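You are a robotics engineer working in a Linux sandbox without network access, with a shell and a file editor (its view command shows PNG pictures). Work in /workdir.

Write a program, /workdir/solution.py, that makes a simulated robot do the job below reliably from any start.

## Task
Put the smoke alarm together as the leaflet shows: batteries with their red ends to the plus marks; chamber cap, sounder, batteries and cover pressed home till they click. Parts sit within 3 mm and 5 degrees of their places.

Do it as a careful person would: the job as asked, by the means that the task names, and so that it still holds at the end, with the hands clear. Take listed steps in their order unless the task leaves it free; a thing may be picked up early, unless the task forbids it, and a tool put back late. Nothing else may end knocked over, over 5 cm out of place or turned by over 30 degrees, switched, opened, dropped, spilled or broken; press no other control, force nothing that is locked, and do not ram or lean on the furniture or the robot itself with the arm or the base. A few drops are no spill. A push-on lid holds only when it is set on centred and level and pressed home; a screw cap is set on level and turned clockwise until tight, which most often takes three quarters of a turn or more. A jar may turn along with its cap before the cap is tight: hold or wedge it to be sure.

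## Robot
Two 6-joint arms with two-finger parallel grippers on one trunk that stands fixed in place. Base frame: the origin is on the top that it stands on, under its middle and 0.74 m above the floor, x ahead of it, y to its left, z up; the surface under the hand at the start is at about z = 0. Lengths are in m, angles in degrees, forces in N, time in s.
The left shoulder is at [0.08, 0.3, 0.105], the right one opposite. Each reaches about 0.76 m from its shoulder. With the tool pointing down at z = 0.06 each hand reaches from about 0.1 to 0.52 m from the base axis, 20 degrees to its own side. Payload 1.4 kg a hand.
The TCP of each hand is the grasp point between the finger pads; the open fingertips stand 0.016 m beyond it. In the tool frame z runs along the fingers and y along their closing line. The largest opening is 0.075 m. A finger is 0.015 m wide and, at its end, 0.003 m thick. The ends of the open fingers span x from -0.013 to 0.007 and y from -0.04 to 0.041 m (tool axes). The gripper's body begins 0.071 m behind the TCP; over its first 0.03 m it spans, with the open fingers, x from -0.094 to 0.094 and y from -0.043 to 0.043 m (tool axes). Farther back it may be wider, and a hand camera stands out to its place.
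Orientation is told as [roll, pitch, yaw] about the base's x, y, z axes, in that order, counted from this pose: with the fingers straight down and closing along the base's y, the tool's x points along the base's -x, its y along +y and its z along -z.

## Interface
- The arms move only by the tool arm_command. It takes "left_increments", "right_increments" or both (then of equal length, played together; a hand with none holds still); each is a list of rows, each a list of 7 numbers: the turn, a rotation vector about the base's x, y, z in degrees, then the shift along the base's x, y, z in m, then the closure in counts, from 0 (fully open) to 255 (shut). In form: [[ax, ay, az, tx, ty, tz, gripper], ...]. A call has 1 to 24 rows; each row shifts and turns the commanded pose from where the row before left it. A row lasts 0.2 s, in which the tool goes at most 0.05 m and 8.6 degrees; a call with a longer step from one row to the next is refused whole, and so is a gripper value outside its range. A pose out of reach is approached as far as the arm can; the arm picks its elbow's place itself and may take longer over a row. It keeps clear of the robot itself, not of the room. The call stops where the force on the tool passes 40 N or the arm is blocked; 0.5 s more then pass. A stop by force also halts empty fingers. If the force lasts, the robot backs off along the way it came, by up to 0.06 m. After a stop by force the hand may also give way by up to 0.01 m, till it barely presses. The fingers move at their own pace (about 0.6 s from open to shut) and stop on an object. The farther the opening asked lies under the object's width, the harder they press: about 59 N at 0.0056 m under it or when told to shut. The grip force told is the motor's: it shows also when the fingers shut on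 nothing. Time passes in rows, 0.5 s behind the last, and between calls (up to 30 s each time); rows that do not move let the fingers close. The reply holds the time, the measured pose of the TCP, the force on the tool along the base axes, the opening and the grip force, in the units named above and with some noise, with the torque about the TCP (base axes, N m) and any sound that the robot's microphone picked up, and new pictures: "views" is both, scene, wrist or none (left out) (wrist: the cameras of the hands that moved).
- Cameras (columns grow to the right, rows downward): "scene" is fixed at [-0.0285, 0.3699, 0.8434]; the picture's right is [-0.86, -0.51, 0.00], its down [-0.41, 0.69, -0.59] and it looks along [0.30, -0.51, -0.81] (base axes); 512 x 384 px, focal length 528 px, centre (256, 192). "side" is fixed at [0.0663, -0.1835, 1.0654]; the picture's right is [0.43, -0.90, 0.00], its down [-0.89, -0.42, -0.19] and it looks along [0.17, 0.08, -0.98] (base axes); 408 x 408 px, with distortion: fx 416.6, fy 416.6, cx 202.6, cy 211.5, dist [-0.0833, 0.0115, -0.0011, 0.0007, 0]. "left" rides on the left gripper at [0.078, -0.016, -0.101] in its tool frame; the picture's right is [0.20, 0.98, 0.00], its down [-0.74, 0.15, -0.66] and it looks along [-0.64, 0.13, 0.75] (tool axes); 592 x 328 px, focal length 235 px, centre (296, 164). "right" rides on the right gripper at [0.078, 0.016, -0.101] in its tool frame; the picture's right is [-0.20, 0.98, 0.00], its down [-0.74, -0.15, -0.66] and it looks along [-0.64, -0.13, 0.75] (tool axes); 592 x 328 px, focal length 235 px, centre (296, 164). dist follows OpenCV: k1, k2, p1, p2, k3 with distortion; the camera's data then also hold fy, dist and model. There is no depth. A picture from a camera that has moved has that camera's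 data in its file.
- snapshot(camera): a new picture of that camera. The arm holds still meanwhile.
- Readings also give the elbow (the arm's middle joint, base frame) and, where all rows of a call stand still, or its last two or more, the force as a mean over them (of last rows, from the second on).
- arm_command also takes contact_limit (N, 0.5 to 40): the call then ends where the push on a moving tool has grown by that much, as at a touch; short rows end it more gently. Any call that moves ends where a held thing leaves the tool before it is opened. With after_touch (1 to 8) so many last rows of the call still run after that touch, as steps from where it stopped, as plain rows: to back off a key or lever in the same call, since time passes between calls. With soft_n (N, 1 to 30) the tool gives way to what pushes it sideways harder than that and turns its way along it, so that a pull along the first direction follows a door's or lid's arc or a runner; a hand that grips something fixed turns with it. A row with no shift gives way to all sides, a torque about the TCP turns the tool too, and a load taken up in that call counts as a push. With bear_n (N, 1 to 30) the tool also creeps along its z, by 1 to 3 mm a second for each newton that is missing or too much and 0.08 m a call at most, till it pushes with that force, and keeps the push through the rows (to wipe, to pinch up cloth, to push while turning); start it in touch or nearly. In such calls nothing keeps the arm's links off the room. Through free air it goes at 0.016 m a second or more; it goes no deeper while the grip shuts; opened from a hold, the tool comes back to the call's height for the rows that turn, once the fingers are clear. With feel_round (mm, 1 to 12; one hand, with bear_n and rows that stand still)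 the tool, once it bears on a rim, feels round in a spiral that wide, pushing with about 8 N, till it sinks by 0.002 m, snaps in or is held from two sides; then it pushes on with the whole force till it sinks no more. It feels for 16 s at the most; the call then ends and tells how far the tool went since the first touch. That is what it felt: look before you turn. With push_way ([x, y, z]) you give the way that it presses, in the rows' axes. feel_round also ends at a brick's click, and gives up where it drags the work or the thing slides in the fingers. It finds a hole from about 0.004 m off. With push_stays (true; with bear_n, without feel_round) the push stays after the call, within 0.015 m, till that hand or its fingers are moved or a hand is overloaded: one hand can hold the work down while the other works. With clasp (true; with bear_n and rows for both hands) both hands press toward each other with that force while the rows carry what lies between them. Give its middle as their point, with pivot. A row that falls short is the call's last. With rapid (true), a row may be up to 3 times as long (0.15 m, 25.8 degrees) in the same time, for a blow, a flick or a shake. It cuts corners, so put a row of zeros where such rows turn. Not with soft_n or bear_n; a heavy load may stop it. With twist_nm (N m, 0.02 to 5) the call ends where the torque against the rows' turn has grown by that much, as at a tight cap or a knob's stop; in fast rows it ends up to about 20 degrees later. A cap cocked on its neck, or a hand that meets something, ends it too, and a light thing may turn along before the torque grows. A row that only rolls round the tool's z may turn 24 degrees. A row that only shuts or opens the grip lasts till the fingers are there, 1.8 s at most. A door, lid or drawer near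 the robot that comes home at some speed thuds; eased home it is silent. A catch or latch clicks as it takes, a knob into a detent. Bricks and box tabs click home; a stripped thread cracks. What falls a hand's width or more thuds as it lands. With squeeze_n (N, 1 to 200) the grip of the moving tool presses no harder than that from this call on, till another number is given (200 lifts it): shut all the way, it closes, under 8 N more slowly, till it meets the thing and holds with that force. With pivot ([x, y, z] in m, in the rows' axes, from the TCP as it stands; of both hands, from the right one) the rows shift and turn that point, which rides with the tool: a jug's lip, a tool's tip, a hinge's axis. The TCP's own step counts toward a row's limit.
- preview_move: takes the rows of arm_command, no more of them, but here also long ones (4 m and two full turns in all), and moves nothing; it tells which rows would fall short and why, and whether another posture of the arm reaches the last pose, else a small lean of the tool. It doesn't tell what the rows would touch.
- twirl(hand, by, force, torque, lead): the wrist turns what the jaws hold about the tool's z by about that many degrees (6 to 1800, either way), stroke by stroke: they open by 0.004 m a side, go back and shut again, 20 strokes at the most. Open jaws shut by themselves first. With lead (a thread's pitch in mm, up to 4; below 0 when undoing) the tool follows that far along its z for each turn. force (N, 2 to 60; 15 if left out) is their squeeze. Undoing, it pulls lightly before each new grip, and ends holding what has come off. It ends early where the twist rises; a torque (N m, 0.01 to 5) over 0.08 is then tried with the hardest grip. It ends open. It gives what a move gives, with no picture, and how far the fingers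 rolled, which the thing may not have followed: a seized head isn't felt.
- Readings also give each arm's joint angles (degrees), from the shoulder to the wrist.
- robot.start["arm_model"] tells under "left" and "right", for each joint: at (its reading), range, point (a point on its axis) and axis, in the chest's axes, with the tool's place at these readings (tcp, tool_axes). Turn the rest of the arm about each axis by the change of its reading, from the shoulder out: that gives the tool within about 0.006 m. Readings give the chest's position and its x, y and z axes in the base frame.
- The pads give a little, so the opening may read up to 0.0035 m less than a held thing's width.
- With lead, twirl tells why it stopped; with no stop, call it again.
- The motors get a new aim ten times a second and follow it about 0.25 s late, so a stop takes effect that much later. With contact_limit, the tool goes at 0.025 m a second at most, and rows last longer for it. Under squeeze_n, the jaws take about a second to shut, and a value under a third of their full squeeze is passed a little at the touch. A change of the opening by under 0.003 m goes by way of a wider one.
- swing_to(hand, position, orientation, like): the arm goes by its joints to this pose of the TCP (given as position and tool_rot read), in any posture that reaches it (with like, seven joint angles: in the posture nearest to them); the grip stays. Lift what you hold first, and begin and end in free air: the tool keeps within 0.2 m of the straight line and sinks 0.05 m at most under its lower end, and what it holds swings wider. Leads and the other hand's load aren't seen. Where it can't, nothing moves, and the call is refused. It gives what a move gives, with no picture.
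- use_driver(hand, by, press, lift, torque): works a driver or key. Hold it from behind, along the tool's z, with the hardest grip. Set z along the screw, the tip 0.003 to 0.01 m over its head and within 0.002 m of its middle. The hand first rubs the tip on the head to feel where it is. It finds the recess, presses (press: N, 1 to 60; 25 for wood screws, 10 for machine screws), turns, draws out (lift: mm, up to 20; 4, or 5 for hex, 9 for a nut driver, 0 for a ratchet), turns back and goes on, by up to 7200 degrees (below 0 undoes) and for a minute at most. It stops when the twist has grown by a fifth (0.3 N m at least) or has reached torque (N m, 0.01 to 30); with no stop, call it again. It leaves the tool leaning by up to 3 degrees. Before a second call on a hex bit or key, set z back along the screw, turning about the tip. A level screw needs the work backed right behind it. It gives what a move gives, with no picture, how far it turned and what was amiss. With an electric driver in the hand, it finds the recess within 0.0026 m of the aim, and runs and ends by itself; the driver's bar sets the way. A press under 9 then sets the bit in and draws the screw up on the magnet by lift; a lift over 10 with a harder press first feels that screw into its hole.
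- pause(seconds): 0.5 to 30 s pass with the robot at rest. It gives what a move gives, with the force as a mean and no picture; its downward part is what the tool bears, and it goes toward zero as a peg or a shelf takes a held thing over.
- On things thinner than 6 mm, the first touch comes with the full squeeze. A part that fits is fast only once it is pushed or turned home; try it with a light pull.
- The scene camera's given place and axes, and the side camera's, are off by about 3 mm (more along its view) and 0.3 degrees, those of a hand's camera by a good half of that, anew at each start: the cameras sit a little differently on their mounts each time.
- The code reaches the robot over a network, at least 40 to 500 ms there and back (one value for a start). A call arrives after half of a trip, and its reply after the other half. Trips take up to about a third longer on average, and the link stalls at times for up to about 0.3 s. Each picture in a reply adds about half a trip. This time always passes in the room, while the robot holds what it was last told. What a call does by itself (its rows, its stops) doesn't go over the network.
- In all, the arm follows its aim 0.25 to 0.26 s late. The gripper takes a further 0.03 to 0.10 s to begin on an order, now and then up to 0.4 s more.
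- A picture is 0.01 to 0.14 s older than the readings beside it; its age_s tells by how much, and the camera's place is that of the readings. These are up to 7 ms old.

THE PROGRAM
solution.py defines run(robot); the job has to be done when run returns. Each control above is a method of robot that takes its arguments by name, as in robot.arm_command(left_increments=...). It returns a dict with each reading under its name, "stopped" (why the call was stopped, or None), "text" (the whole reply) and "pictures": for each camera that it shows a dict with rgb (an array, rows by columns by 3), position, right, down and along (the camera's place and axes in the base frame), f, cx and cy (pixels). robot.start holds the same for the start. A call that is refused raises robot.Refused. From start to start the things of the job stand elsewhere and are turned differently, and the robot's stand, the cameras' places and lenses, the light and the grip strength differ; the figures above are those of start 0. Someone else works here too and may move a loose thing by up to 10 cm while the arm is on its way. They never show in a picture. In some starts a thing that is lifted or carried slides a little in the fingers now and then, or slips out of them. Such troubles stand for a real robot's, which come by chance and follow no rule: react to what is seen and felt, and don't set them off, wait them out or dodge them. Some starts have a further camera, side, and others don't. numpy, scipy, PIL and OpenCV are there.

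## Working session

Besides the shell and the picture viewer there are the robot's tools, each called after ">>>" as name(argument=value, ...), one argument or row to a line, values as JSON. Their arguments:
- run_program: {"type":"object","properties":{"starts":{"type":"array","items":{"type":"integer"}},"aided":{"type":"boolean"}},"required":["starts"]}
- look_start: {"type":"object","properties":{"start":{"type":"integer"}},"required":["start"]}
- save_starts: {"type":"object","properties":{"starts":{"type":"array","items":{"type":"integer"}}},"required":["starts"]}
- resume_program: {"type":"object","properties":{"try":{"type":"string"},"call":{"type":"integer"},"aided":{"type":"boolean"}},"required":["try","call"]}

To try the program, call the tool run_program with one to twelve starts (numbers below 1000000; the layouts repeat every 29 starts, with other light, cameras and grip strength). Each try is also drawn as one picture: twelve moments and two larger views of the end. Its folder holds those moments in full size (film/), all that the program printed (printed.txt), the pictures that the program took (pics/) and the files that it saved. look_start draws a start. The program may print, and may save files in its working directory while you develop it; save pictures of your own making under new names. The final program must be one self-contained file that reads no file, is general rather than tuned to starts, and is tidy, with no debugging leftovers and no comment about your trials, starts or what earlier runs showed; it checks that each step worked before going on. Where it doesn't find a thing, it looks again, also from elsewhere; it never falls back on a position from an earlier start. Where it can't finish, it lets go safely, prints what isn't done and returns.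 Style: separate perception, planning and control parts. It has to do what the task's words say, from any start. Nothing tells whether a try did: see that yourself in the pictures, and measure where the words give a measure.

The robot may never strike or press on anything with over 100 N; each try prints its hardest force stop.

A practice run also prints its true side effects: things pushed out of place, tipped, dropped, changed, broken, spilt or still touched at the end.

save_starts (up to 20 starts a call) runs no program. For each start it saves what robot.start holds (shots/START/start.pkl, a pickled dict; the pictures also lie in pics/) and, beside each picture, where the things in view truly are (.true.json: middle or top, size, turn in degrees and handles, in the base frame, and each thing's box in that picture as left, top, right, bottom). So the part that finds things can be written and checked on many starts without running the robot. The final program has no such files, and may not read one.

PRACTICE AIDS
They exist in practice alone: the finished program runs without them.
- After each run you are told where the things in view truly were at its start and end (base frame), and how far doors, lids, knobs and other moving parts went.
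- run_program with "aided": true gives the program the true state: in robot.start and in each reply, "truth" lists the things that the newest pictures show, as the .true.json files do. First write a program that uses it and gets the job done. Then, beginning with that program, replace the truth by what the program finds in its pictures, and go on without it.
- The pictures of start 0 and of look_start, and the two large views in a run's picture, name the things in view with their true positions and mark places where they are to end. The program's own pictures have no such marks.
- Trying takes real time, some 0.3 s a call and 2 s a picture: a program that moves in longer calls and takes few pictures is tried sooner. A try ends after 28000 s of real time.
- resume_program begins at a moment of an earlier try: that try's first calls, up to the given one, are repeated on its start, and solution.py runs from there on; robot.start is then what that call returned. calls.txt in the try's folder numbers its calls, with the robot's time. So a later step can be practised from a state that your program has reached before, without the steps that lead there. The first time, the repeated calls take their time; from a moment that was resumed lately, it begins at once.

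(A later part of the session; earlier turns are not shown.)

```bash
cd /workdir && cat src/c_perception.py
```

```text
from b_things import *  # BUILD-DROP


# =============================================================================
# Perception
# =============================================================================

# Colours as log red/green, log blue/green and log brightness, taken relative to the
# table's: the middle and the spread of each.
COLOURS = {
    "table": ((0, 0, -0.1), (0.04, 0.04, 0.35)),
    "wood": ((0.11, -0.3, 0.15), (0.06, 0.12, 0.35)),
    "white": ((-0.16, 0.08, 0.72), (0.05, 0.05, 0.25)),
    "cream": ((-0.08, -0.14, 0.45), (0.045, 0.08, 0.4)),
    "dark": ((-0.16, 0.1, -0.65), (0.055, 0.055, 0.5)),
    "green": ((-0.7, -0.28, -0.1), (0.25, 0.15, 0.4)),
    "blue": ((-0.5, 0.6, 0), (0.22, 0.2, 0.45)),
    "red": ((0.85, 0.02, -0.3), (0.35, 0.17, 0.55)),
}
TABLE_TINT = np.array([0.2, -0.14, 4.5])
PALETTE = list(COLOURS) + ["glint"]


class View:
    """A picture, the pose of its camera, and the solids known to stand in its way."""

    def __init__(self, picture, T=None, blockers=()):
        self.picture, self.rgb = picture, np.asarray(picture["rgb"], np.float32)
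        self.focal = np.array([picture["f"], picture.get("fy", picture["f"])])
        self.centre = np.array([picture["cx"], picture["cy"]]) - 0.5
        self.distortion = picture.get("dist")
        if T is None:
            axes = np.c_[picture["right"], picture["down"], picture["along"]]
            T = pose(Rotation.from_matrix(axes).as_matrix(), 1000 * np.array(picture["position"]))
        self.T, self.blockers = T, list(blockers)

    @property
    def eye(self):
        return self.T[:3, 3]

    def project(self, points):
        local = apply(inv(self.T), points)
        flat = np.where(local[..., 2:] > 10, local[..., :2] / np.maximum(local[..., 2:], 10), 5.0)
        if self.distortion is not None:
            k1, k2, p1, p2, k3 = self.distortion
            x, y, r2 = flat[..., :1], flat[..., 1:], np.minimum((flat ** 2).sum(-1, keepdims=True), 2)
            flat = (flat * (1 + r2 * (k1 + r2 * (k2 + r2 * k3)) + 2 * (p1 * y + p2 * x)) + r2 * (p2, p1))
        return flat * self.focal + self.centre

    def rays(self, pixels):
        flat = (np.asarray(pixels, float) - self.centre) / self.focal
        if self.distortion is not None:
            flat = cv2.undistortPoints(flat[:, None], np.eye(3), np.array(self.distortion, float))[:, 0]
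        return np.c_[flat, np.ones(len(flat))] @ self.T[:3, :3].T

    def behind(self, solids):
        """The same view with more in its way."""
        return View(self.picture, self.T, self.blockers + list(solids))

    def seen_from(self, T):
        """The same view, with the camera and what is in its way moved to where it truly was."""
        return View(self.picture, T, placed(self.blockers, T @ inv(self.T)))

    def doubt(self, point):
        """How far off a place on the table may be when it is told from this view."""
        return 2 + 0.008 * norm(self.eye - point) ** 2 / self.eye[Z]

    def inside(self, pixels, border=0):
        return ((pixels >= border) & (pixels < np.array(self.rgb.shape[1::-1]) - 1 - border)).all(-1)

    def pick(self, image, points):
        """The values of an image of this view at the points; zero outside it."""
        pixels = self.project(points)
        column, row = np.moveaxis(np.clip(pixels + 0.5, 0, np.array(image.shape[1::-1]) - 1).astype(int), -1, 0)
        return image[row, column] * self.inside(pixels)[..., None]

    def sees(self, points, margin=1.5):
        return self.inside(self.project(points), 3) & ~hidden(self.eye, points, self.blockers, margin)

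    def tints(self):
        r, g, b = np.log(self.rgb + 6).transpose(2, 0, 1)
        return np.dstack([r - g, b - g, (r + g + b) / 3])

    @cached_property
    def table_tint(self):
        """The tint of the table: the one that, with the wood and the greys that go with it, accounts for most of the picture."""
        tints = self.tints()[::6, ::6].reshape(-1, 3)

        def likeness(middles, spread):
            return np.exp(-(((tints - middles[..., None, :]) / spread) ** 2).sum(-1))

        casts = np.mgrid[-0.24:0.25:0.04, -0.24:0.25:0.04, 0.1:1].reshape(3, -1).T
        table, wood, grey = (likeness(TABLE_TINT + casts + COLOURS[name][0], (0.05, 0.06, depth)).mean(1) ** 0.5
                             for name, depth in (("table", 0.5), ("wood", 0.5), ("white", 9)))
        mode = TABLE_TINT + casts[np.argmax((table + 0.7 * wood + 0.7 * grey) * np.exp(-2 * norm(casts, axis=1) ** 2))]
        for _ in range(5):
            weights = likeness(mode, (0.05, 0.05, 0.3)) * likeness(TABLE_TINT, (9, 9, 0.6))
            mode = (weights @ tints + mode) / (weights.sum() + 1)
        return mode

    @cached_property
    def balanced(self):
        """The picture without its camera's colour cast."""
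        red, blue, _ = TABLE_TINT - self.table_tint
        return self.rgb * np.exp([red, 0, blue], dtype=np.float32)

    @cached_property
    def colours(self):
        """For each pixel, the chance of each colour of the palette; a glint is a thin light line."""
        tints = self.tints() - self.table_tint.astype(np.float32)
        odds = np.dstack([(1 + (((tints - middle) / spread) ** 2).sum(-1) / 4) ** -4
                          for middle, spread in np.array(list(COLOURS.values()), np.float32)])
        chances = odds / (odds.sum(-1, keepdims=True) + 1e-3)
        ridges = cv2.morphologyEx(cv2.GaussianBlur(tints[..., 2] + tints[..., 1], None, 0.6), cv2.MORPH_TOPHAT, np.ones((13, 13)))
        return np.dstack([chances, np.clip(ridges / 0.3 - 0.3, 0, 1) * (1 - chances[..., 0])])

    @cached_property
    def open(self):
        """1 for each pixel that no blocker covers, else 0."""
        return self.uncovered(self.blockers)

    def uncovered(self, solids):
        mask = np.ones(self.rgb.shape[:2], np.uint8)
        for solid in solids:
            corners = apply(inv(self.T), solid.corners)
            ahead, behind = corners[corners[:, Z] > 20], corners[corners[:, Z] <= 20, None]
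            cuts = behind + (ahead - behind) * (20 - behind[..., Z:]) / (ahead - behind)[..., Z:]
            if len(ahead):
                pixels = self.project(apply(self.T, np.vstack([ahead, *cuts])))
                cv2.fillConvexPoly(mask, cv2.convexHull(pixels.round().astype(np.int32)), 0)
        return mask.astype(np.float32)


def scattered(low, high, count):
    """Points spread evenly over a rectangle."""
    return low + np.subtract(high, low) * (np.arange(1, count + 1)[:, None] * (0.7549, 0.5698) % 1)


def patches(view, thing, T, count):
    """Points of the thing that show a known colour and points just outside its silhouette.

    Returns them in the thing's frame with a weight for each colour of the palette; the
    weighted chances of those colours add up to 1 where the thing shows perfectly.
    """
    back = inv(T)
    eye = apply(back, view.eye)
    pixel = norm(eye) / view.focal[0]
    rim = pixel + max(0.16 * thing.radius, 5.0, 3 * pixel)
    pixels = view.project(apply(T, thing.corners))
    rays = view.rays(scattered(pixels.min(0) - 1.2 * rim / pixel, pixels.max(0) + 1.2 * rim / pixel, count))
    ends = eye + 4 * norm(eye) * rays @ back[:3, :3].T
    depths, blur, fringe = (np.array([solid.entry(eye, ends, margin) for solid in thing.solids]) for margin in (0, pixel, rim))
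    depth, shown = depths.min(0), np.array([str(solid.colour) for solid in thing.solids])[depths.argmin(0)]
    hit = np.isfinite(depth)
    around = np.isfinite(fringe.min(0)) & ~np.isfinite(blur.min(0))
    level = (thing.corners.mean(0) - eye) @ (ends - eye).T / ((ends - eye) ** 2).sum(1)
    points = eye + (ends - eye) * np.where(hit, depth, level)[:, None]
    weights = np.zeros((len(points), len(PALETTE)), np.float32)
    for colour in set(shown[hit]) & set(PALETTE):
        mine = hit & (shown == colour)
        weights[mine, PALETTE.index(colour)] = mine.sum() ** -0.5
    weights /= max(weights.sum(), 1e-6)
    weights[around] = -weights.sum(0) / max(around.sum(), 1)
    used = weights.any(1)
    return points[used], weights[used]


class Matcher:
    """Rates how well the colours of a view agree with a thing near a given pose.

    With a lone weight, that much of the rating asks for bare table all round the thing.
    """

    def __init__(self, view, thing, T, lone=0.0, count=520):
        self.view = view
        self.points, weights = patches(view, thing, T, count)
        self.shares = np.c_[np.maximum(weights, 0).sum(1), np.maximum(-weights, 0).sum(1)]
        weights[:, 0] += lone * self.shares[:, 1]
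        used = np.flatnonzero(weights.any(0))
        self.weights, self.lone = weights[:, used], lone
        self.image = np.dstack([view.colours[..., used] * view.open[..., None], view.open])

    def rating(self, poses):
        """The rating of each pose, and the share of the thing that is in sight there."""
        values = self.view.pick(self.image, apply(poses, self.points))
        agreement = np.einsum("...pc,pc->...p", values[..., :-1], self.weights) @ (self.shares > 0)
        seen = values[..., -1] @ self.shares
        return (agreement / np.maximum(seen, 0.2)).sum(-1) - self.lone, seen.min(-1)


def search(rate, T, spread, rounds=8, count=240, seed=0):
    """The best rated pose about T, by drawing ever closer round the best draws."""
    random = np.random.default_rng(seed)
    middle, scatter = np.zeros(6), np.diag(np.square(spread, dtype=float))
    for turn_number in range(rounds):
        steps = random.multivariate_normal(middle, scatter, count * (4 if turn_number == 0 else 1))
        merit = rate(nudged(T, steps)) - 0.004 * ((steps / np.maximum(spread, 1e-6)) ** 2).sum(1)
        best = steps[np.argsort(-merit)[:count // 10]]
        middle, scatter = best.mean(0), 0.25 * scatter + np.cov(best.T)
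    T = nudged(T, middle)
    return T, float(rate(T))


def find_edges(view, outline, reach):
    """For samples of edges in the view's frame: the normals and the pixels where the edges are."""
    pixels = view.project(outline[:, :3])
    along = view.project(outline[:, :3] + 0.1 * outline[:, 3:6]) - pixels
    along /= norm(along, axis=1, keepdims=True) + 1e-9
    normals = along[:, ::-1] * (-1, 1)
    across = view.project(outline[:, :3] + 0.1 * outline[:, 6:9]) - pixels
    normals *= np.where((across * normals).sum(1) < 0, -1, 1)[:, None]
    half = max(3, int(reach))
    offsets = np.arange(-4 * reach - half - 1, 4 * reach + half + 1.01) / 4
    profile = 0
    for aside in (-1, 0, 1):
        grid = ((pixels + aside * along)[:, None] + offsets[:, None] * normals[:, None]).astype(np.float32)
        profile = profile + cv2.remap(view.balanced, grid, None, cv2.INTER_CUBIC, borderMode=cv2.BORDER_REPLICATE) / 3
    rise, offsets, change = profile[:, 2 * half:] - profile[:, :-2 * half], offsets[half:-half], outline[:, 9:]
    strength = np.where(change.any(1)[:, None], np.einsum("nsc,nc->ns", rise, change), norm(rise, axis=2) / 1.7)
    peak = (strength * np.exp(-0.5 * (offsets / reach) ** 2))[:, 1:-1].argmax(1) + 1
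    before, top, after = (strength[np.arange(len(peak)), peak + k] for k in (-1, 0, 1))
    offset = offsets[peak] + 0.25 * np.clip((before - after) / (2 * (before - 2 * top + after) - 1e-6), -1, 1)
    found = (top > 4) & (np.abs(offset) < reach - 0.3)
    return found, normals, pixels + offset[:, None] * normals


def visible_outline(view, thing, T):
    eye = apply(inv(T), view.eye)
    outline = thing.outline(eye)
    return outline[~hidden(eye, outline[:, :3], thing.solids, -0.6) & view.sees(apply(T, outline[:, :3]))]


def fit(views, thing, guess, spread, reaches=(6, 4, 2.5, 2), start=None, axes=np.eye(3)):
    """The pose that lays the thing's outline on the edges in the views, and the share that it meets.

    The spread tells how far the pose may lie from the guess, along and about the axes.
    """
    T, share = guess if start is None else start, 0.0
    stiffness = np.kron(np.eye(2), axes) / np.square(spread) @ np.kron(np.eye(2), axes.T)
    probes = np.vstack([np.zeros(6), 0.01 * np.eye(6)])
    for reach in reaches:
        matches, total = [], 0
        for view in views:
            outline = visible_outline(view, thing, T)
            if len(outline):
                found, normals, pixels = find_edges(view, moved(outline, T), reach)
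                matches.append((view, outline[found, :3], normals[found], pixels[found]))
                total += len(outline)
        if total < 12:
            return T, 0.0
        for _ in range(5):
            misses = np.hstack([((view.project(apply(nudged(T, probes), points)) - pixels) * normals).sum(-1)
                                for view, points, normals, pixels in matches])
            slopes = (misses[1:] - misses[0]) / 0.01
            weighted = slopes / (1 + (5 * misses[0] / reach) ** 2) / (0.3 * reach) ** 2
            T = nudged(T, -np.linalg.solve(weighted @ slopes.T + stiffness,
                                           weighted @ misses[0] + stiffness @ gap(guess, T)))
        share = (np.abs(misses[0]) < 0.7).sum() / total
    return T, share


def sight(view, thing, T, doubt):
    """The camera's pose as told by a fixed thing at T in its picture, or None."""
    spread = np.array([1, 1, 1, 0.4, 0.4, 0.4]) * doubt
    seen, share = fit([view], thing, T, spread, (8, 5, 3, 2, 2))
    for seed in range(3):
        if share < 0.75:
            start, _ = search(joint_rating([view], thing, T), T, doubt * np.array([1, 1, 0.6, 0.15, 0.15, 0.2]), seed=seed)
            seen, share = max((seen, share), fit([view], thing, T, spread, (14, 10, 7, 5, 3, 2, 2), start),
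                              key=lambda result: result[1])
    return T @ inv(seen) @ view.T if share > 0.65 else None


def joint_rating(views, thing, T):
    """A rating of poses near T over all views, each counting as far as it shows the thing."""
    matchers = [Matcher(view, thing, T) for view in views]

    def rate(poses):
        ratings, shares = np.moveaxis([matcher.rating(poses) for matcher in matchers], 1, 0)
        return (ratings * shares).sum(0) / np.maximum(shares.sum(0), 0.7)

    return rate


def print_rating(views):
    """A rating of poses of the leaflet: how well its light and dark fields go with the brightness seen."""
    points = np.vstack([scattered((x0, y0), (x1, y1), 24) for x0, x1, y0, y1, _ in PRINT])
    points = np.maximum(apply(SHEET, np.c_[points, np.zeros(len(points))]), (-999, -999, 0))
    shades = np.repeat([field[-1] for field in PRINT], 24)
    maps = [np.dstack([np.clip(view.tints()[..., 2] - view.table_tint[2], -0.1, 1), view.open]) for view in views]

    def rate(poses):
        total, in_sight = 0, 0
        for view, levels in zip(views, maps):
            light, seen = np.moveaxis(view.pick(levels, apply(poses, points)), -1, 0)
            count = seen.sum(-1, keepdims=True) + 1e-6
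            a, b = (seen * (each - (seen * each).sum(-1, keepdims=True) / count) for each in (light, shades))
            total += (a * b).sum(-1) / np.sqrt(((a * a).sum(-1) + 0.5) * ((b * b).sum(-1) + 20)) * seen.mean(-1)
            in_sight += seen.mean(-1)
        return total / np.maximum(in_sight, 0.5)

    return rate


def sweep(rate, frame, xs, ys, yaws):
    """The best rated pose among those standing on a grid in the frame."""
    x, y, yaw = (axis.ravel() for axis in np.meshgrid(xs, ys, yaws))
    poses = frame @ standing(x, y, yaw)
    return poses[np.argmax(np.concatenate([rate(batch) for batch in np.array_split(poses, len(poses) // 1000 + 1)]))]


def guess_base(views):
    """The pose on the table at which the colours of the views suit the base best."""
    ray = views[0].T[:3, Z]
    middle = np.clip((views[0].eye - ray * views[0].eye[Z] / min(ray[Z], -0.3))[:2], (200, -350), (450, 350))
    T = sweep(joint_rating(views, BASE, standing(*middle)), np.eye(4),
              np.arange(120, 521, 20), np.arange(-440, 441, 20), np.arange(-75, 91, 15))
    return search(joint_rating(views, BASE, T), T, (15, 15, 0, 0, 0, 6), 6, 100)[0]


def find_base(views):
    """The pose of the base as views of one fixed camera show it, or None."""
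    guess = guess_base(views)
    T, share = best_fit(fit(views, BASE, guess, (12, 12, 0.01, 0.01, 0.01, 5), (5, 3, 2, 2), guess @ turn(Z, yaw))
                        for yaw in (0, -4, 4, -8, 8))
    return T if share > 0.45 else None


def glimpse_base(view):
    """The rough pose of the base as the camera of an uncalibrated hand shows it, or None."""
    for guess in guess_base([view]) @ turn(Z, np.array([0, -20, 20, -40, 40])):
        camera = sight(view, BASE, guess, 25)
        if camera is not None and view.seen_from(camera).sees(apply(guess, ring_points(BAY_X, RIM, 12))).mean() > 0.3:
            return upright(view.T @ inv(camera) @ guess)


def find_leaflet(views, base):
    rate = print_rating(views)
    T = sweep(rate, base, np.arange(200, 361, 10), np.arange(-240, 241, 12), np.arange(-24, 25, 4))
    T, rating = search(rate, T, (10, 10, 0, 0, 0, 4), 6, 100)
    return fit(views, LEAFLET, T, (4, 4, 0.01, 0.01, 0.01, 2), (4, 3, 2))[0] if rating > 0.6 else None


def blobs(view, thing, base, count):
    """Places where the view shows a patch of the thing's main colour and size amid bare table."""
    colour, size, height, _ = HALLMARKS[thing]
    x, y = np.mgrid[-380:421:4, -600:601:4]
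    places = apply(base, np.dstack([x, y, np.full(x.shape, height)]))
    chances = np.dstack([view.colours[..., PALETTE.index(colour)], 1 - view.colours[..., 0]])
    levels = view.pick(chances * view.open[..., None], places)
    inner, outer = (cv2.GaussianBlur(levels, None, width * size) for width in (0.15, 0.45))
    response = (inner[..., 0] - outer[..., 0]) * (1 - outer[..., 1]) ** 2
    peaks = (response == cv2.dilate(response, np.ones((size // 2 + 3,) * 2))) & (response > 0.02)
    return places[peaks][np.argsort(-response[peaks])[:count], :2]


def right_way_round(view, thing, T):
    """The pose of a thing; that of a battery is turned end for end if its red band shows on the other side."""
    if thing is not BATTERY:
        return T
    poses = np.array([T, T @ END_FOR_END])
    bands = apply(poses, np.c_[scattered((-4, -25), (4, -12), 40), np.full(40, 13)])
    here, there = (np.mean(view.pick(view.colours, band)[:, PALETTE.index("red")] * view.sees(band)) for band in bands)
    return poses[int(there > here + 0.3)]


def examine(view, thing, place):
    """The best pose of a thing that stands near the place, and its rating."""
    size, trials = HALLMARKS[thing][1], []
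    steps = np.linspace(-0.8, 0.8, 9 if thing.round else 7) * size
    for yaw in [0] if thing.round else range(0, 360, 60):
        rate = lone_rating(view, thing, standing(*place, yaw), 200)
        T = sweep(rate, standing(*place, yaw), steps, steps, [0] if thing.round else (-20, 0, 20))
        trials.append((rate(T), T))
    T = right_way_round(view, thing, max(trials, key=lambda trial: trial[0])[1])
    return search(lone_rating(view, thing, T), T, (0.2 * size, 0.2 * size, 0, 0, 0, 10 * (not thing.round)), 4, 40)


def lone_rating(view, thing, T, count=520):
    """A rating of poses near T for a thing that lies by itself on the table."""
    matcher = Matcher(view, thing, T, 0.6, count)

    def rate(poses):
        rating, seen = matcher.rating(poses)
        return rating - np.maximum(0.7 - seen, 0)

    return rate


def find_things(view, base, wanted):
    """Those of the wanted things that a view shows, each with its pose and rating.

    What has been found is masked in the view for the things that follow.
    """
    found = []
    for thing in filter(wanted.count, HALLMARKS):
        trials = [examine(view, thing, place) for place in blobs(view, thing, base, 10 if thing is SCREEN else 4)]
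        for T, rating in sorted(trials, key=lambda trial: -trial[1]):
            kept = [U for other, U, _ in found if other is thing]
            if rating > HALLMARKS[thing][3] and len(kept) < wanted.count(thing) and all(distance(T, U) > 28 for U in kept):
                found.append((thing, T, rating))
                view.open = view.open * cv2.erode(view.uncovered(placed(thing.solids, T)), np.ones((3, 3)))
    return found


def best_fit(fits):
    return max(fits, key=lambda result: result[1])


def refit(view, thing, calm, spread, axes, least=0.7, gain=0.12):
    """A fit that may stray by the spread from a calm one, if that is clearly better; else the calm one."""
    T, share = calm
    if share + gain > 1:
        return calm
    steps = np.random.default_rng(0).normal(size=(10, 6)) * spread @ np.kron(np.eye(2), axes.T)
    loose = best_fit(fit([view], thing, T, spread, (8, 5, 3, 2, 2), nudged(T, 0.7 * step), axes) for step in steps)
    return loose if loose[1] > max(share + gain, least) else calm


def locate(view, part, T, doubt):
    """The pose of a part that stands near T, and the share of its outline that the view bears out.

    While the doubt is great, the share is zero where the colours are not the part's, as with a battery the other way round.
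    """
    start, depths, spin = T, (0,), 0.01 if part.round else doubt
    if doubt > 2:
        start, _ = search(joint_rating([view], part, T), T, (doubt, doubt, 0.3 * doubt, 0, 0, 0.5 * spin))
        depths = (0, -5, 5, -10, 10)
    spread = (doubt + 2, doubt + 2, min(doubt, 6) + 1, 0.5, 0.5, spin)
    ray = (start[:3, 3] - view.eye) / norm(start[:3, 3] - view.eye)
    calm = best_fit(fit([view], part, T, spread, (5, 3, 2, 2), shift(*ray * depth) @ start) for depth in depths)
    T, share = refit(view, part, calm, (3, 3, 3, 7, 0.3, 2), T[:3, :3]) if part is BATTERY else calm
    T = right_way_round(view, part, T)
    return T, share * (doubt < 5 or joint_rating([view], part, T)(T) > 0.38)


def locate_held(view, part, T):
    """The same for a part in the fingers, with the view and the poses in the tool's frame.

    A slide across the line of sight shows plainly; one along it takes much better proof.
    """
    spin = 0.01 if part.round else 1.5
    calm = fit([view], part.in_hand, T, (1.5, 1.5, 0.5, 0.3, 1, spin))
    across = refit(view, part.in_hand, calm, (4, 1, 0.5, 0.3, 1.5, spin), turn(Y, -33)[:3, :3])
    return refit(view, part.in_hand, across, (4, 1, 4, 0.3, 7, spin), np.eye(3), 0.85, 0.25)


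def locate_seated(view, part, seat):
    """The same for a part that has been let go at its seat."""
    spread, reaches = ((0.7, 0.7, 1.5, 0.5, 0.5, 0.1), (4, 3, 2)) if part is SCREEN else ((2, 2, 2, 1, 1, 1), (6, 4, 2.5, 2))
    return fit([view], part.in_place, seat, spread, reaches)
```

View /workdir/runs/047_start471/film.png

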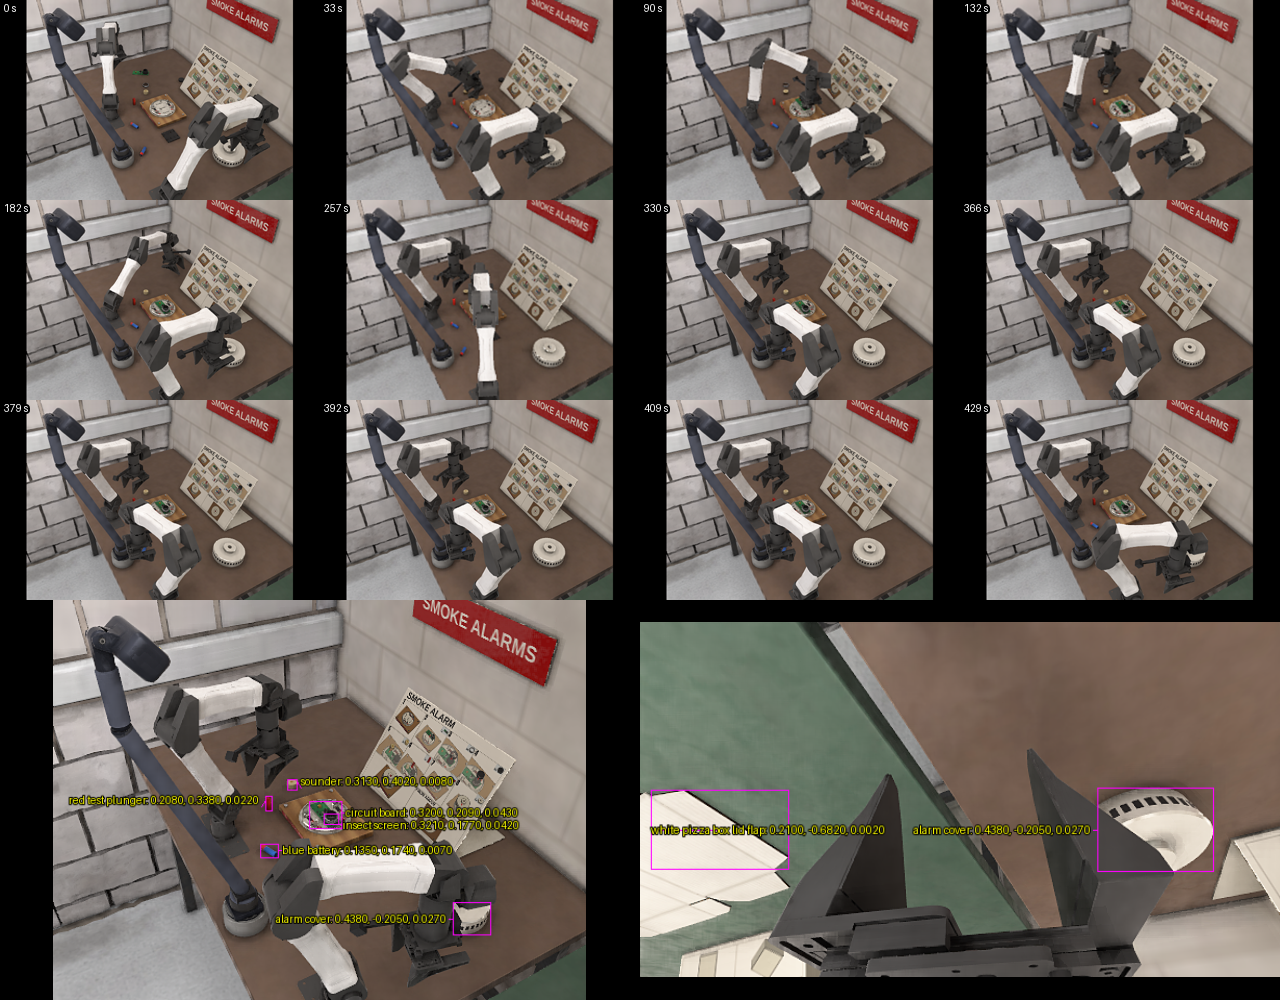

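```bash
cd /workdir && cat tmp/dev_solution.py; cat devrun.py; cat summ.py; cat build.py; cat ed.py; cat src/notes.py
```

```text
import sys,os; sys.path.insert(0,'/workdir')
from devrun import *
import f_job
def run(robot):
    s=int(os.getcwd().split('start')[-1])
    if 200<=s<300: f_job.find_base=lambda views: None
    drive(robot,None,('side',) if 100<=s<200 else ())
"dev: logging proxy + truth helpers (truth is used for logging only)"
import sys;sys.path.insert(0,'/workdir/src');sys.path.insert(0,'/workdir')
from dv import *
from f_job import *
import traceback
LOG=[]
TXT=open('dev.txt','w')
def say(*a): print(*a,file=TXT,flush=True)
class Proxy:
    def __init__(s,r,drop=()):
        s.r=r;s.start=dict(r.start);s.Refused=r.Refused;s.last=r.start;s.n=0;s.truth=r.start.get('truth');s.t=0
        s.start['pictures']={k:v for k,v in (r.start.get('pictures') or {}).items() if k not in drop}
    def __getattr__(s,name):
        def f(**k):
            s.n+=1
            d=getattr(s.r,name)(**k);s.t=d.get('t',s.t)
            if d.get('truth'): s.truth=d['truth']
            ex=[l for l in d['text'].split('\n') if l.strip() and not l.startswith(('left_','right_','chest','t:','stops so far')) and 'joints allow' not in l]
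            if name!='snapshot' and (ex or d['stopped']) and not d['text'].startswith('every'): say('   !',s.n,name,d.get('stopped'),ex)
            return d
        return f
def dump(): pickle.dump(LOG,open('log.pkl','wb'))
import notes
ALL=dict(NAMES);ALL['battery rest']=BATTERY_REST
def hook(R,job):
    def near(th,T):
        c=[t for t in (R.truth or []) if ALL.get(t['name']) is th]
        return min(c,key=lambda t:norm(1000*np.array(t['centre'])-T[:3,3])) if c else None
    def tr(th,T):
        t=near(th,T)
        return 'true %s yaw %s tilt %s span %s'%(apply(inv(job.bench.base),1000*np.array(t['centre'])).round(1),t['yaw'],t['tilt'],np.round(1000*np.array(t['foot_top_z']))) if t else ''
    def stock():
        o=[]
        for it in job.bench.items:
            if it.fitted: continue
            nm=it.thing.name.split()[-1]
            if it.T is None: o.append(nm+':None');continue
            t=near(it.thing,it.T)
            e='%d'%norm(1000*np.array(t['centre'][:2])-it.T[:2,3]) if t else '?'
            if t and not it.thing.round and it.thing is not BATTERY_REST: e+='/%d'%wrapped(t['yaw']+90-heading(it.T[:3,0]))
            o.append('%s:%s(t%.1f,d%.0f)'%(nm,e,it.trust,it.doubt))
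        t=[t for t in (R.truth or []) if t['name']=='leaflet']
        L=job.bench.leaflet
        o.append('leaflet:'+('None' if L is None else '%d'%norm(1000*np.array(t[0]['centre'][:2])-L[:2,3]) if t else '?'))
        return ' '.join(o)
    def keep(tag,name,v,T,**k): LOG.append(dict(tag=tag,name=name,pic=v.picture,C=v.T,blockers=[(s.corners.astype(np.float32),s.planes.astype(np.float32)) for s in v.blockers],T=T,n=R.n,base=job.bench.base,fitted=[(i.thing.name,i.T) for i in job.bench.fitted()],truth=R.truth,**k))
    def f(tag,*a):
        if tag=='look':
            it,v,T,sh=a;say(R.n,'look',it.thing.name,gap(it.T,T),'%.2f'%sh,tr(it.thing,T) if it.fitted else '');keep(tag,it.thing.name,v,T,guess=it.T,share=sh,seated=it.fitted)
        elif tag=='hold':
            arm,v,T,sh=a;say(R.n,' hold',gap(arm.held,T),'%.2f'%sh,'at',T[:3,3],'open %.1f'%arm.opening,tr(arm.item.thing,arm.tool@T));keep(tag,arm.item.thing.name,v,T,guess=arm.held,mount=arm.mount,opening=arm.opening,share=sh)
        elif tag=='bearings':
            arm,v,C=a;say(R.n,' bearings',None if C is None else gap(arm.tool,C@inv(arm.mount)));keep(tag,arm.item and arm.item.thing.name,v,C)
        elif tag=='stock':
            say(R.n,'stock',a[0],stock())
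            for v in a[1:]: keep('stock',a[0],v,None)
        elif tag=='barred':
            if a[0]: say(R.n,'barred',a[0])
        elif tag=='plan':
            p=a[0];B=inv(job.bench.base);say(R.n,'t=%.0f cpu=%.0f'%(R.t,time.process_time()),'PLAN',p.arm.name,p.item.thing.name,'final' if p.final else 'RELAY','from',apply(B,p.start[:3,3]).round(),'to',apply(B,p.goal[:3,3]).round(),'merit %.1f open %d tips'%(p.merit,p.opening),p.grip.tips,'cost',p.grip.cost)
        elif len(a)==2 and isinstance(a[0],Arm):
            arm,goal=a;B=inv(job.bench.base);P=B@arm.tool@arm.held;G=B@goal;say(R.n,'  ',tag,gap(G,P),'F',arm.force)
        else: say(R.n,tag,*a)
    notes.HOOK[0]=f
import b_things,io
THINGS={k:v for k,v in vars(b_things).items() if isinstance(v,Thing)}
def checkpoint(job,R,extra=None):
    class P(pickle.Pickler):
        def persistent_id(s,o):
            if o is R: return 'R'
            if isinstance(o,Thing): return next((k for k,v in THINGS.items() if v is o),None)
    for a in job.bench.arms: a.pictures=None
    P(open(f'state_{R.n}.pkl','wb')).dump((job,extra,list(R.start['pictures'])));say('checkpoint',R.n)
def restore(path,R):
    class U(pickle.Unpickler):
        def persistent_load(s,k): return R if k=='R' else THINGS[k]
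    job,extra,cams=U(open('/workdir/runs/'+path,'rb')).load()
    R.n=int(path.split('_')[-1][:-4]);R.start['pictures']=dict.fromkeys(cams);return job,extra
def report(job,R):
    t=R.snapshot(camera='scene').get('truth') or []
    say('TRUE',*['%s%s y%d t%d z%s;'%(x['name'].split()[-1],apply(inv(job.bench.base),1000*np.array(x['centre'])).round(),x['yaw'],x['tilt'],np.round(1000*np.array(x['foot_top_z']))) for x in t if x['name'] in NAMES and norm(1000*np.array(x['centre'])[:2]-job.bench.base[:2,3])<80])
def drive(robot,resume=None,drop=()):
    R=Proxy(robot,drop);job=None
    try:
        if resume: job,k0=restore(resume,R);hook(R,job)
        else: job=Job(R);hook(R,job);k0=0;job.prepare()
        for k,st in list(enumerate(STEPS))[k0:]:
            k==7 and report(job,R);checkpoint(job,R,k);say('=====',st[0].name);job.install(*st)
        say('DONE')
    except Exception: say(traceback.format_exc());print('FAILED',traceback.format_exc().splitlines()[-1])
    try: job.finish();report(job,R);say('END calls',R.n,'t',R.t,'cpu',time.process_time())
    except Exception: say(traceback.format_exc())
    finally: dump()
import sys,glob,re
for d in sorted(glob.glob('/workdir/runs/%s_start*'%sys.argv[1]),key=lambda d:int(d.split('start')[-1])):
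    t=open(d+'/dev.txt').read();s=int(d.split('start')[-1])
    print(s,'L%d'%(s%29),'DONE' if '\nDONE' in t else 'FAIL','snaps',t.count('heard: snap'),'relays',t.count('RELAY'),re.findall(r'END calls (\d+)',t),[re.sub(r'Setback: (the )?','',l).strip()[:60] for l in t.split('\n') if 'Setback:' in l][:8],[l.strip()[:110] for l in t.split('\n') if l.startswith('   !') and 'snap' not in l][:4])
"concatenates src into one file: python3 build.py [out]"
import sys,glob,re
out=[]
for f in sorted(glob.glob('/workdir/src/[a-f]_*.py')):
    lines=[l for l in open(f).read().split('\n') if 'BUILD-DROP' not in l and not l.strip().startswith('note(')]
    out.append('\n'.join(lines).strip('\n'))
text='\n\n\n'.join(out)+'\n'
compile(text,'solution','exec')
open(sys.argv[1] if len(sys.argv)>1 else '/workdir/solution.py','w').write(text)
print(len(text.split('\n')),'lines; longest',max(map(len,text.split('\n'))))
def sub(path,a,b,count=1):
    path='/workdir/src/'+path
    s=open(path).read(); assert a in s,(path,a[:70]); open(path,'w').write(s.replace(a,b,count))
def span(path,a,b,new):
    path='/workdir/src/'+path
    s=open(path).read(); i=s.index(a); j=s.index(b,i) if b else len(s); open(path,'w').write(s[:i]+new+s[j:])
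A,B,C,D,E,F='a_geometry.py b_things.py c_perception.py d_planning.py e_control.py f_job.py'.split()
"dev only: lines with note( are dropped by build.py"
HOOK=[None]
def note(*a):
    if HOOK[0]: HOOK[0](*a)
```

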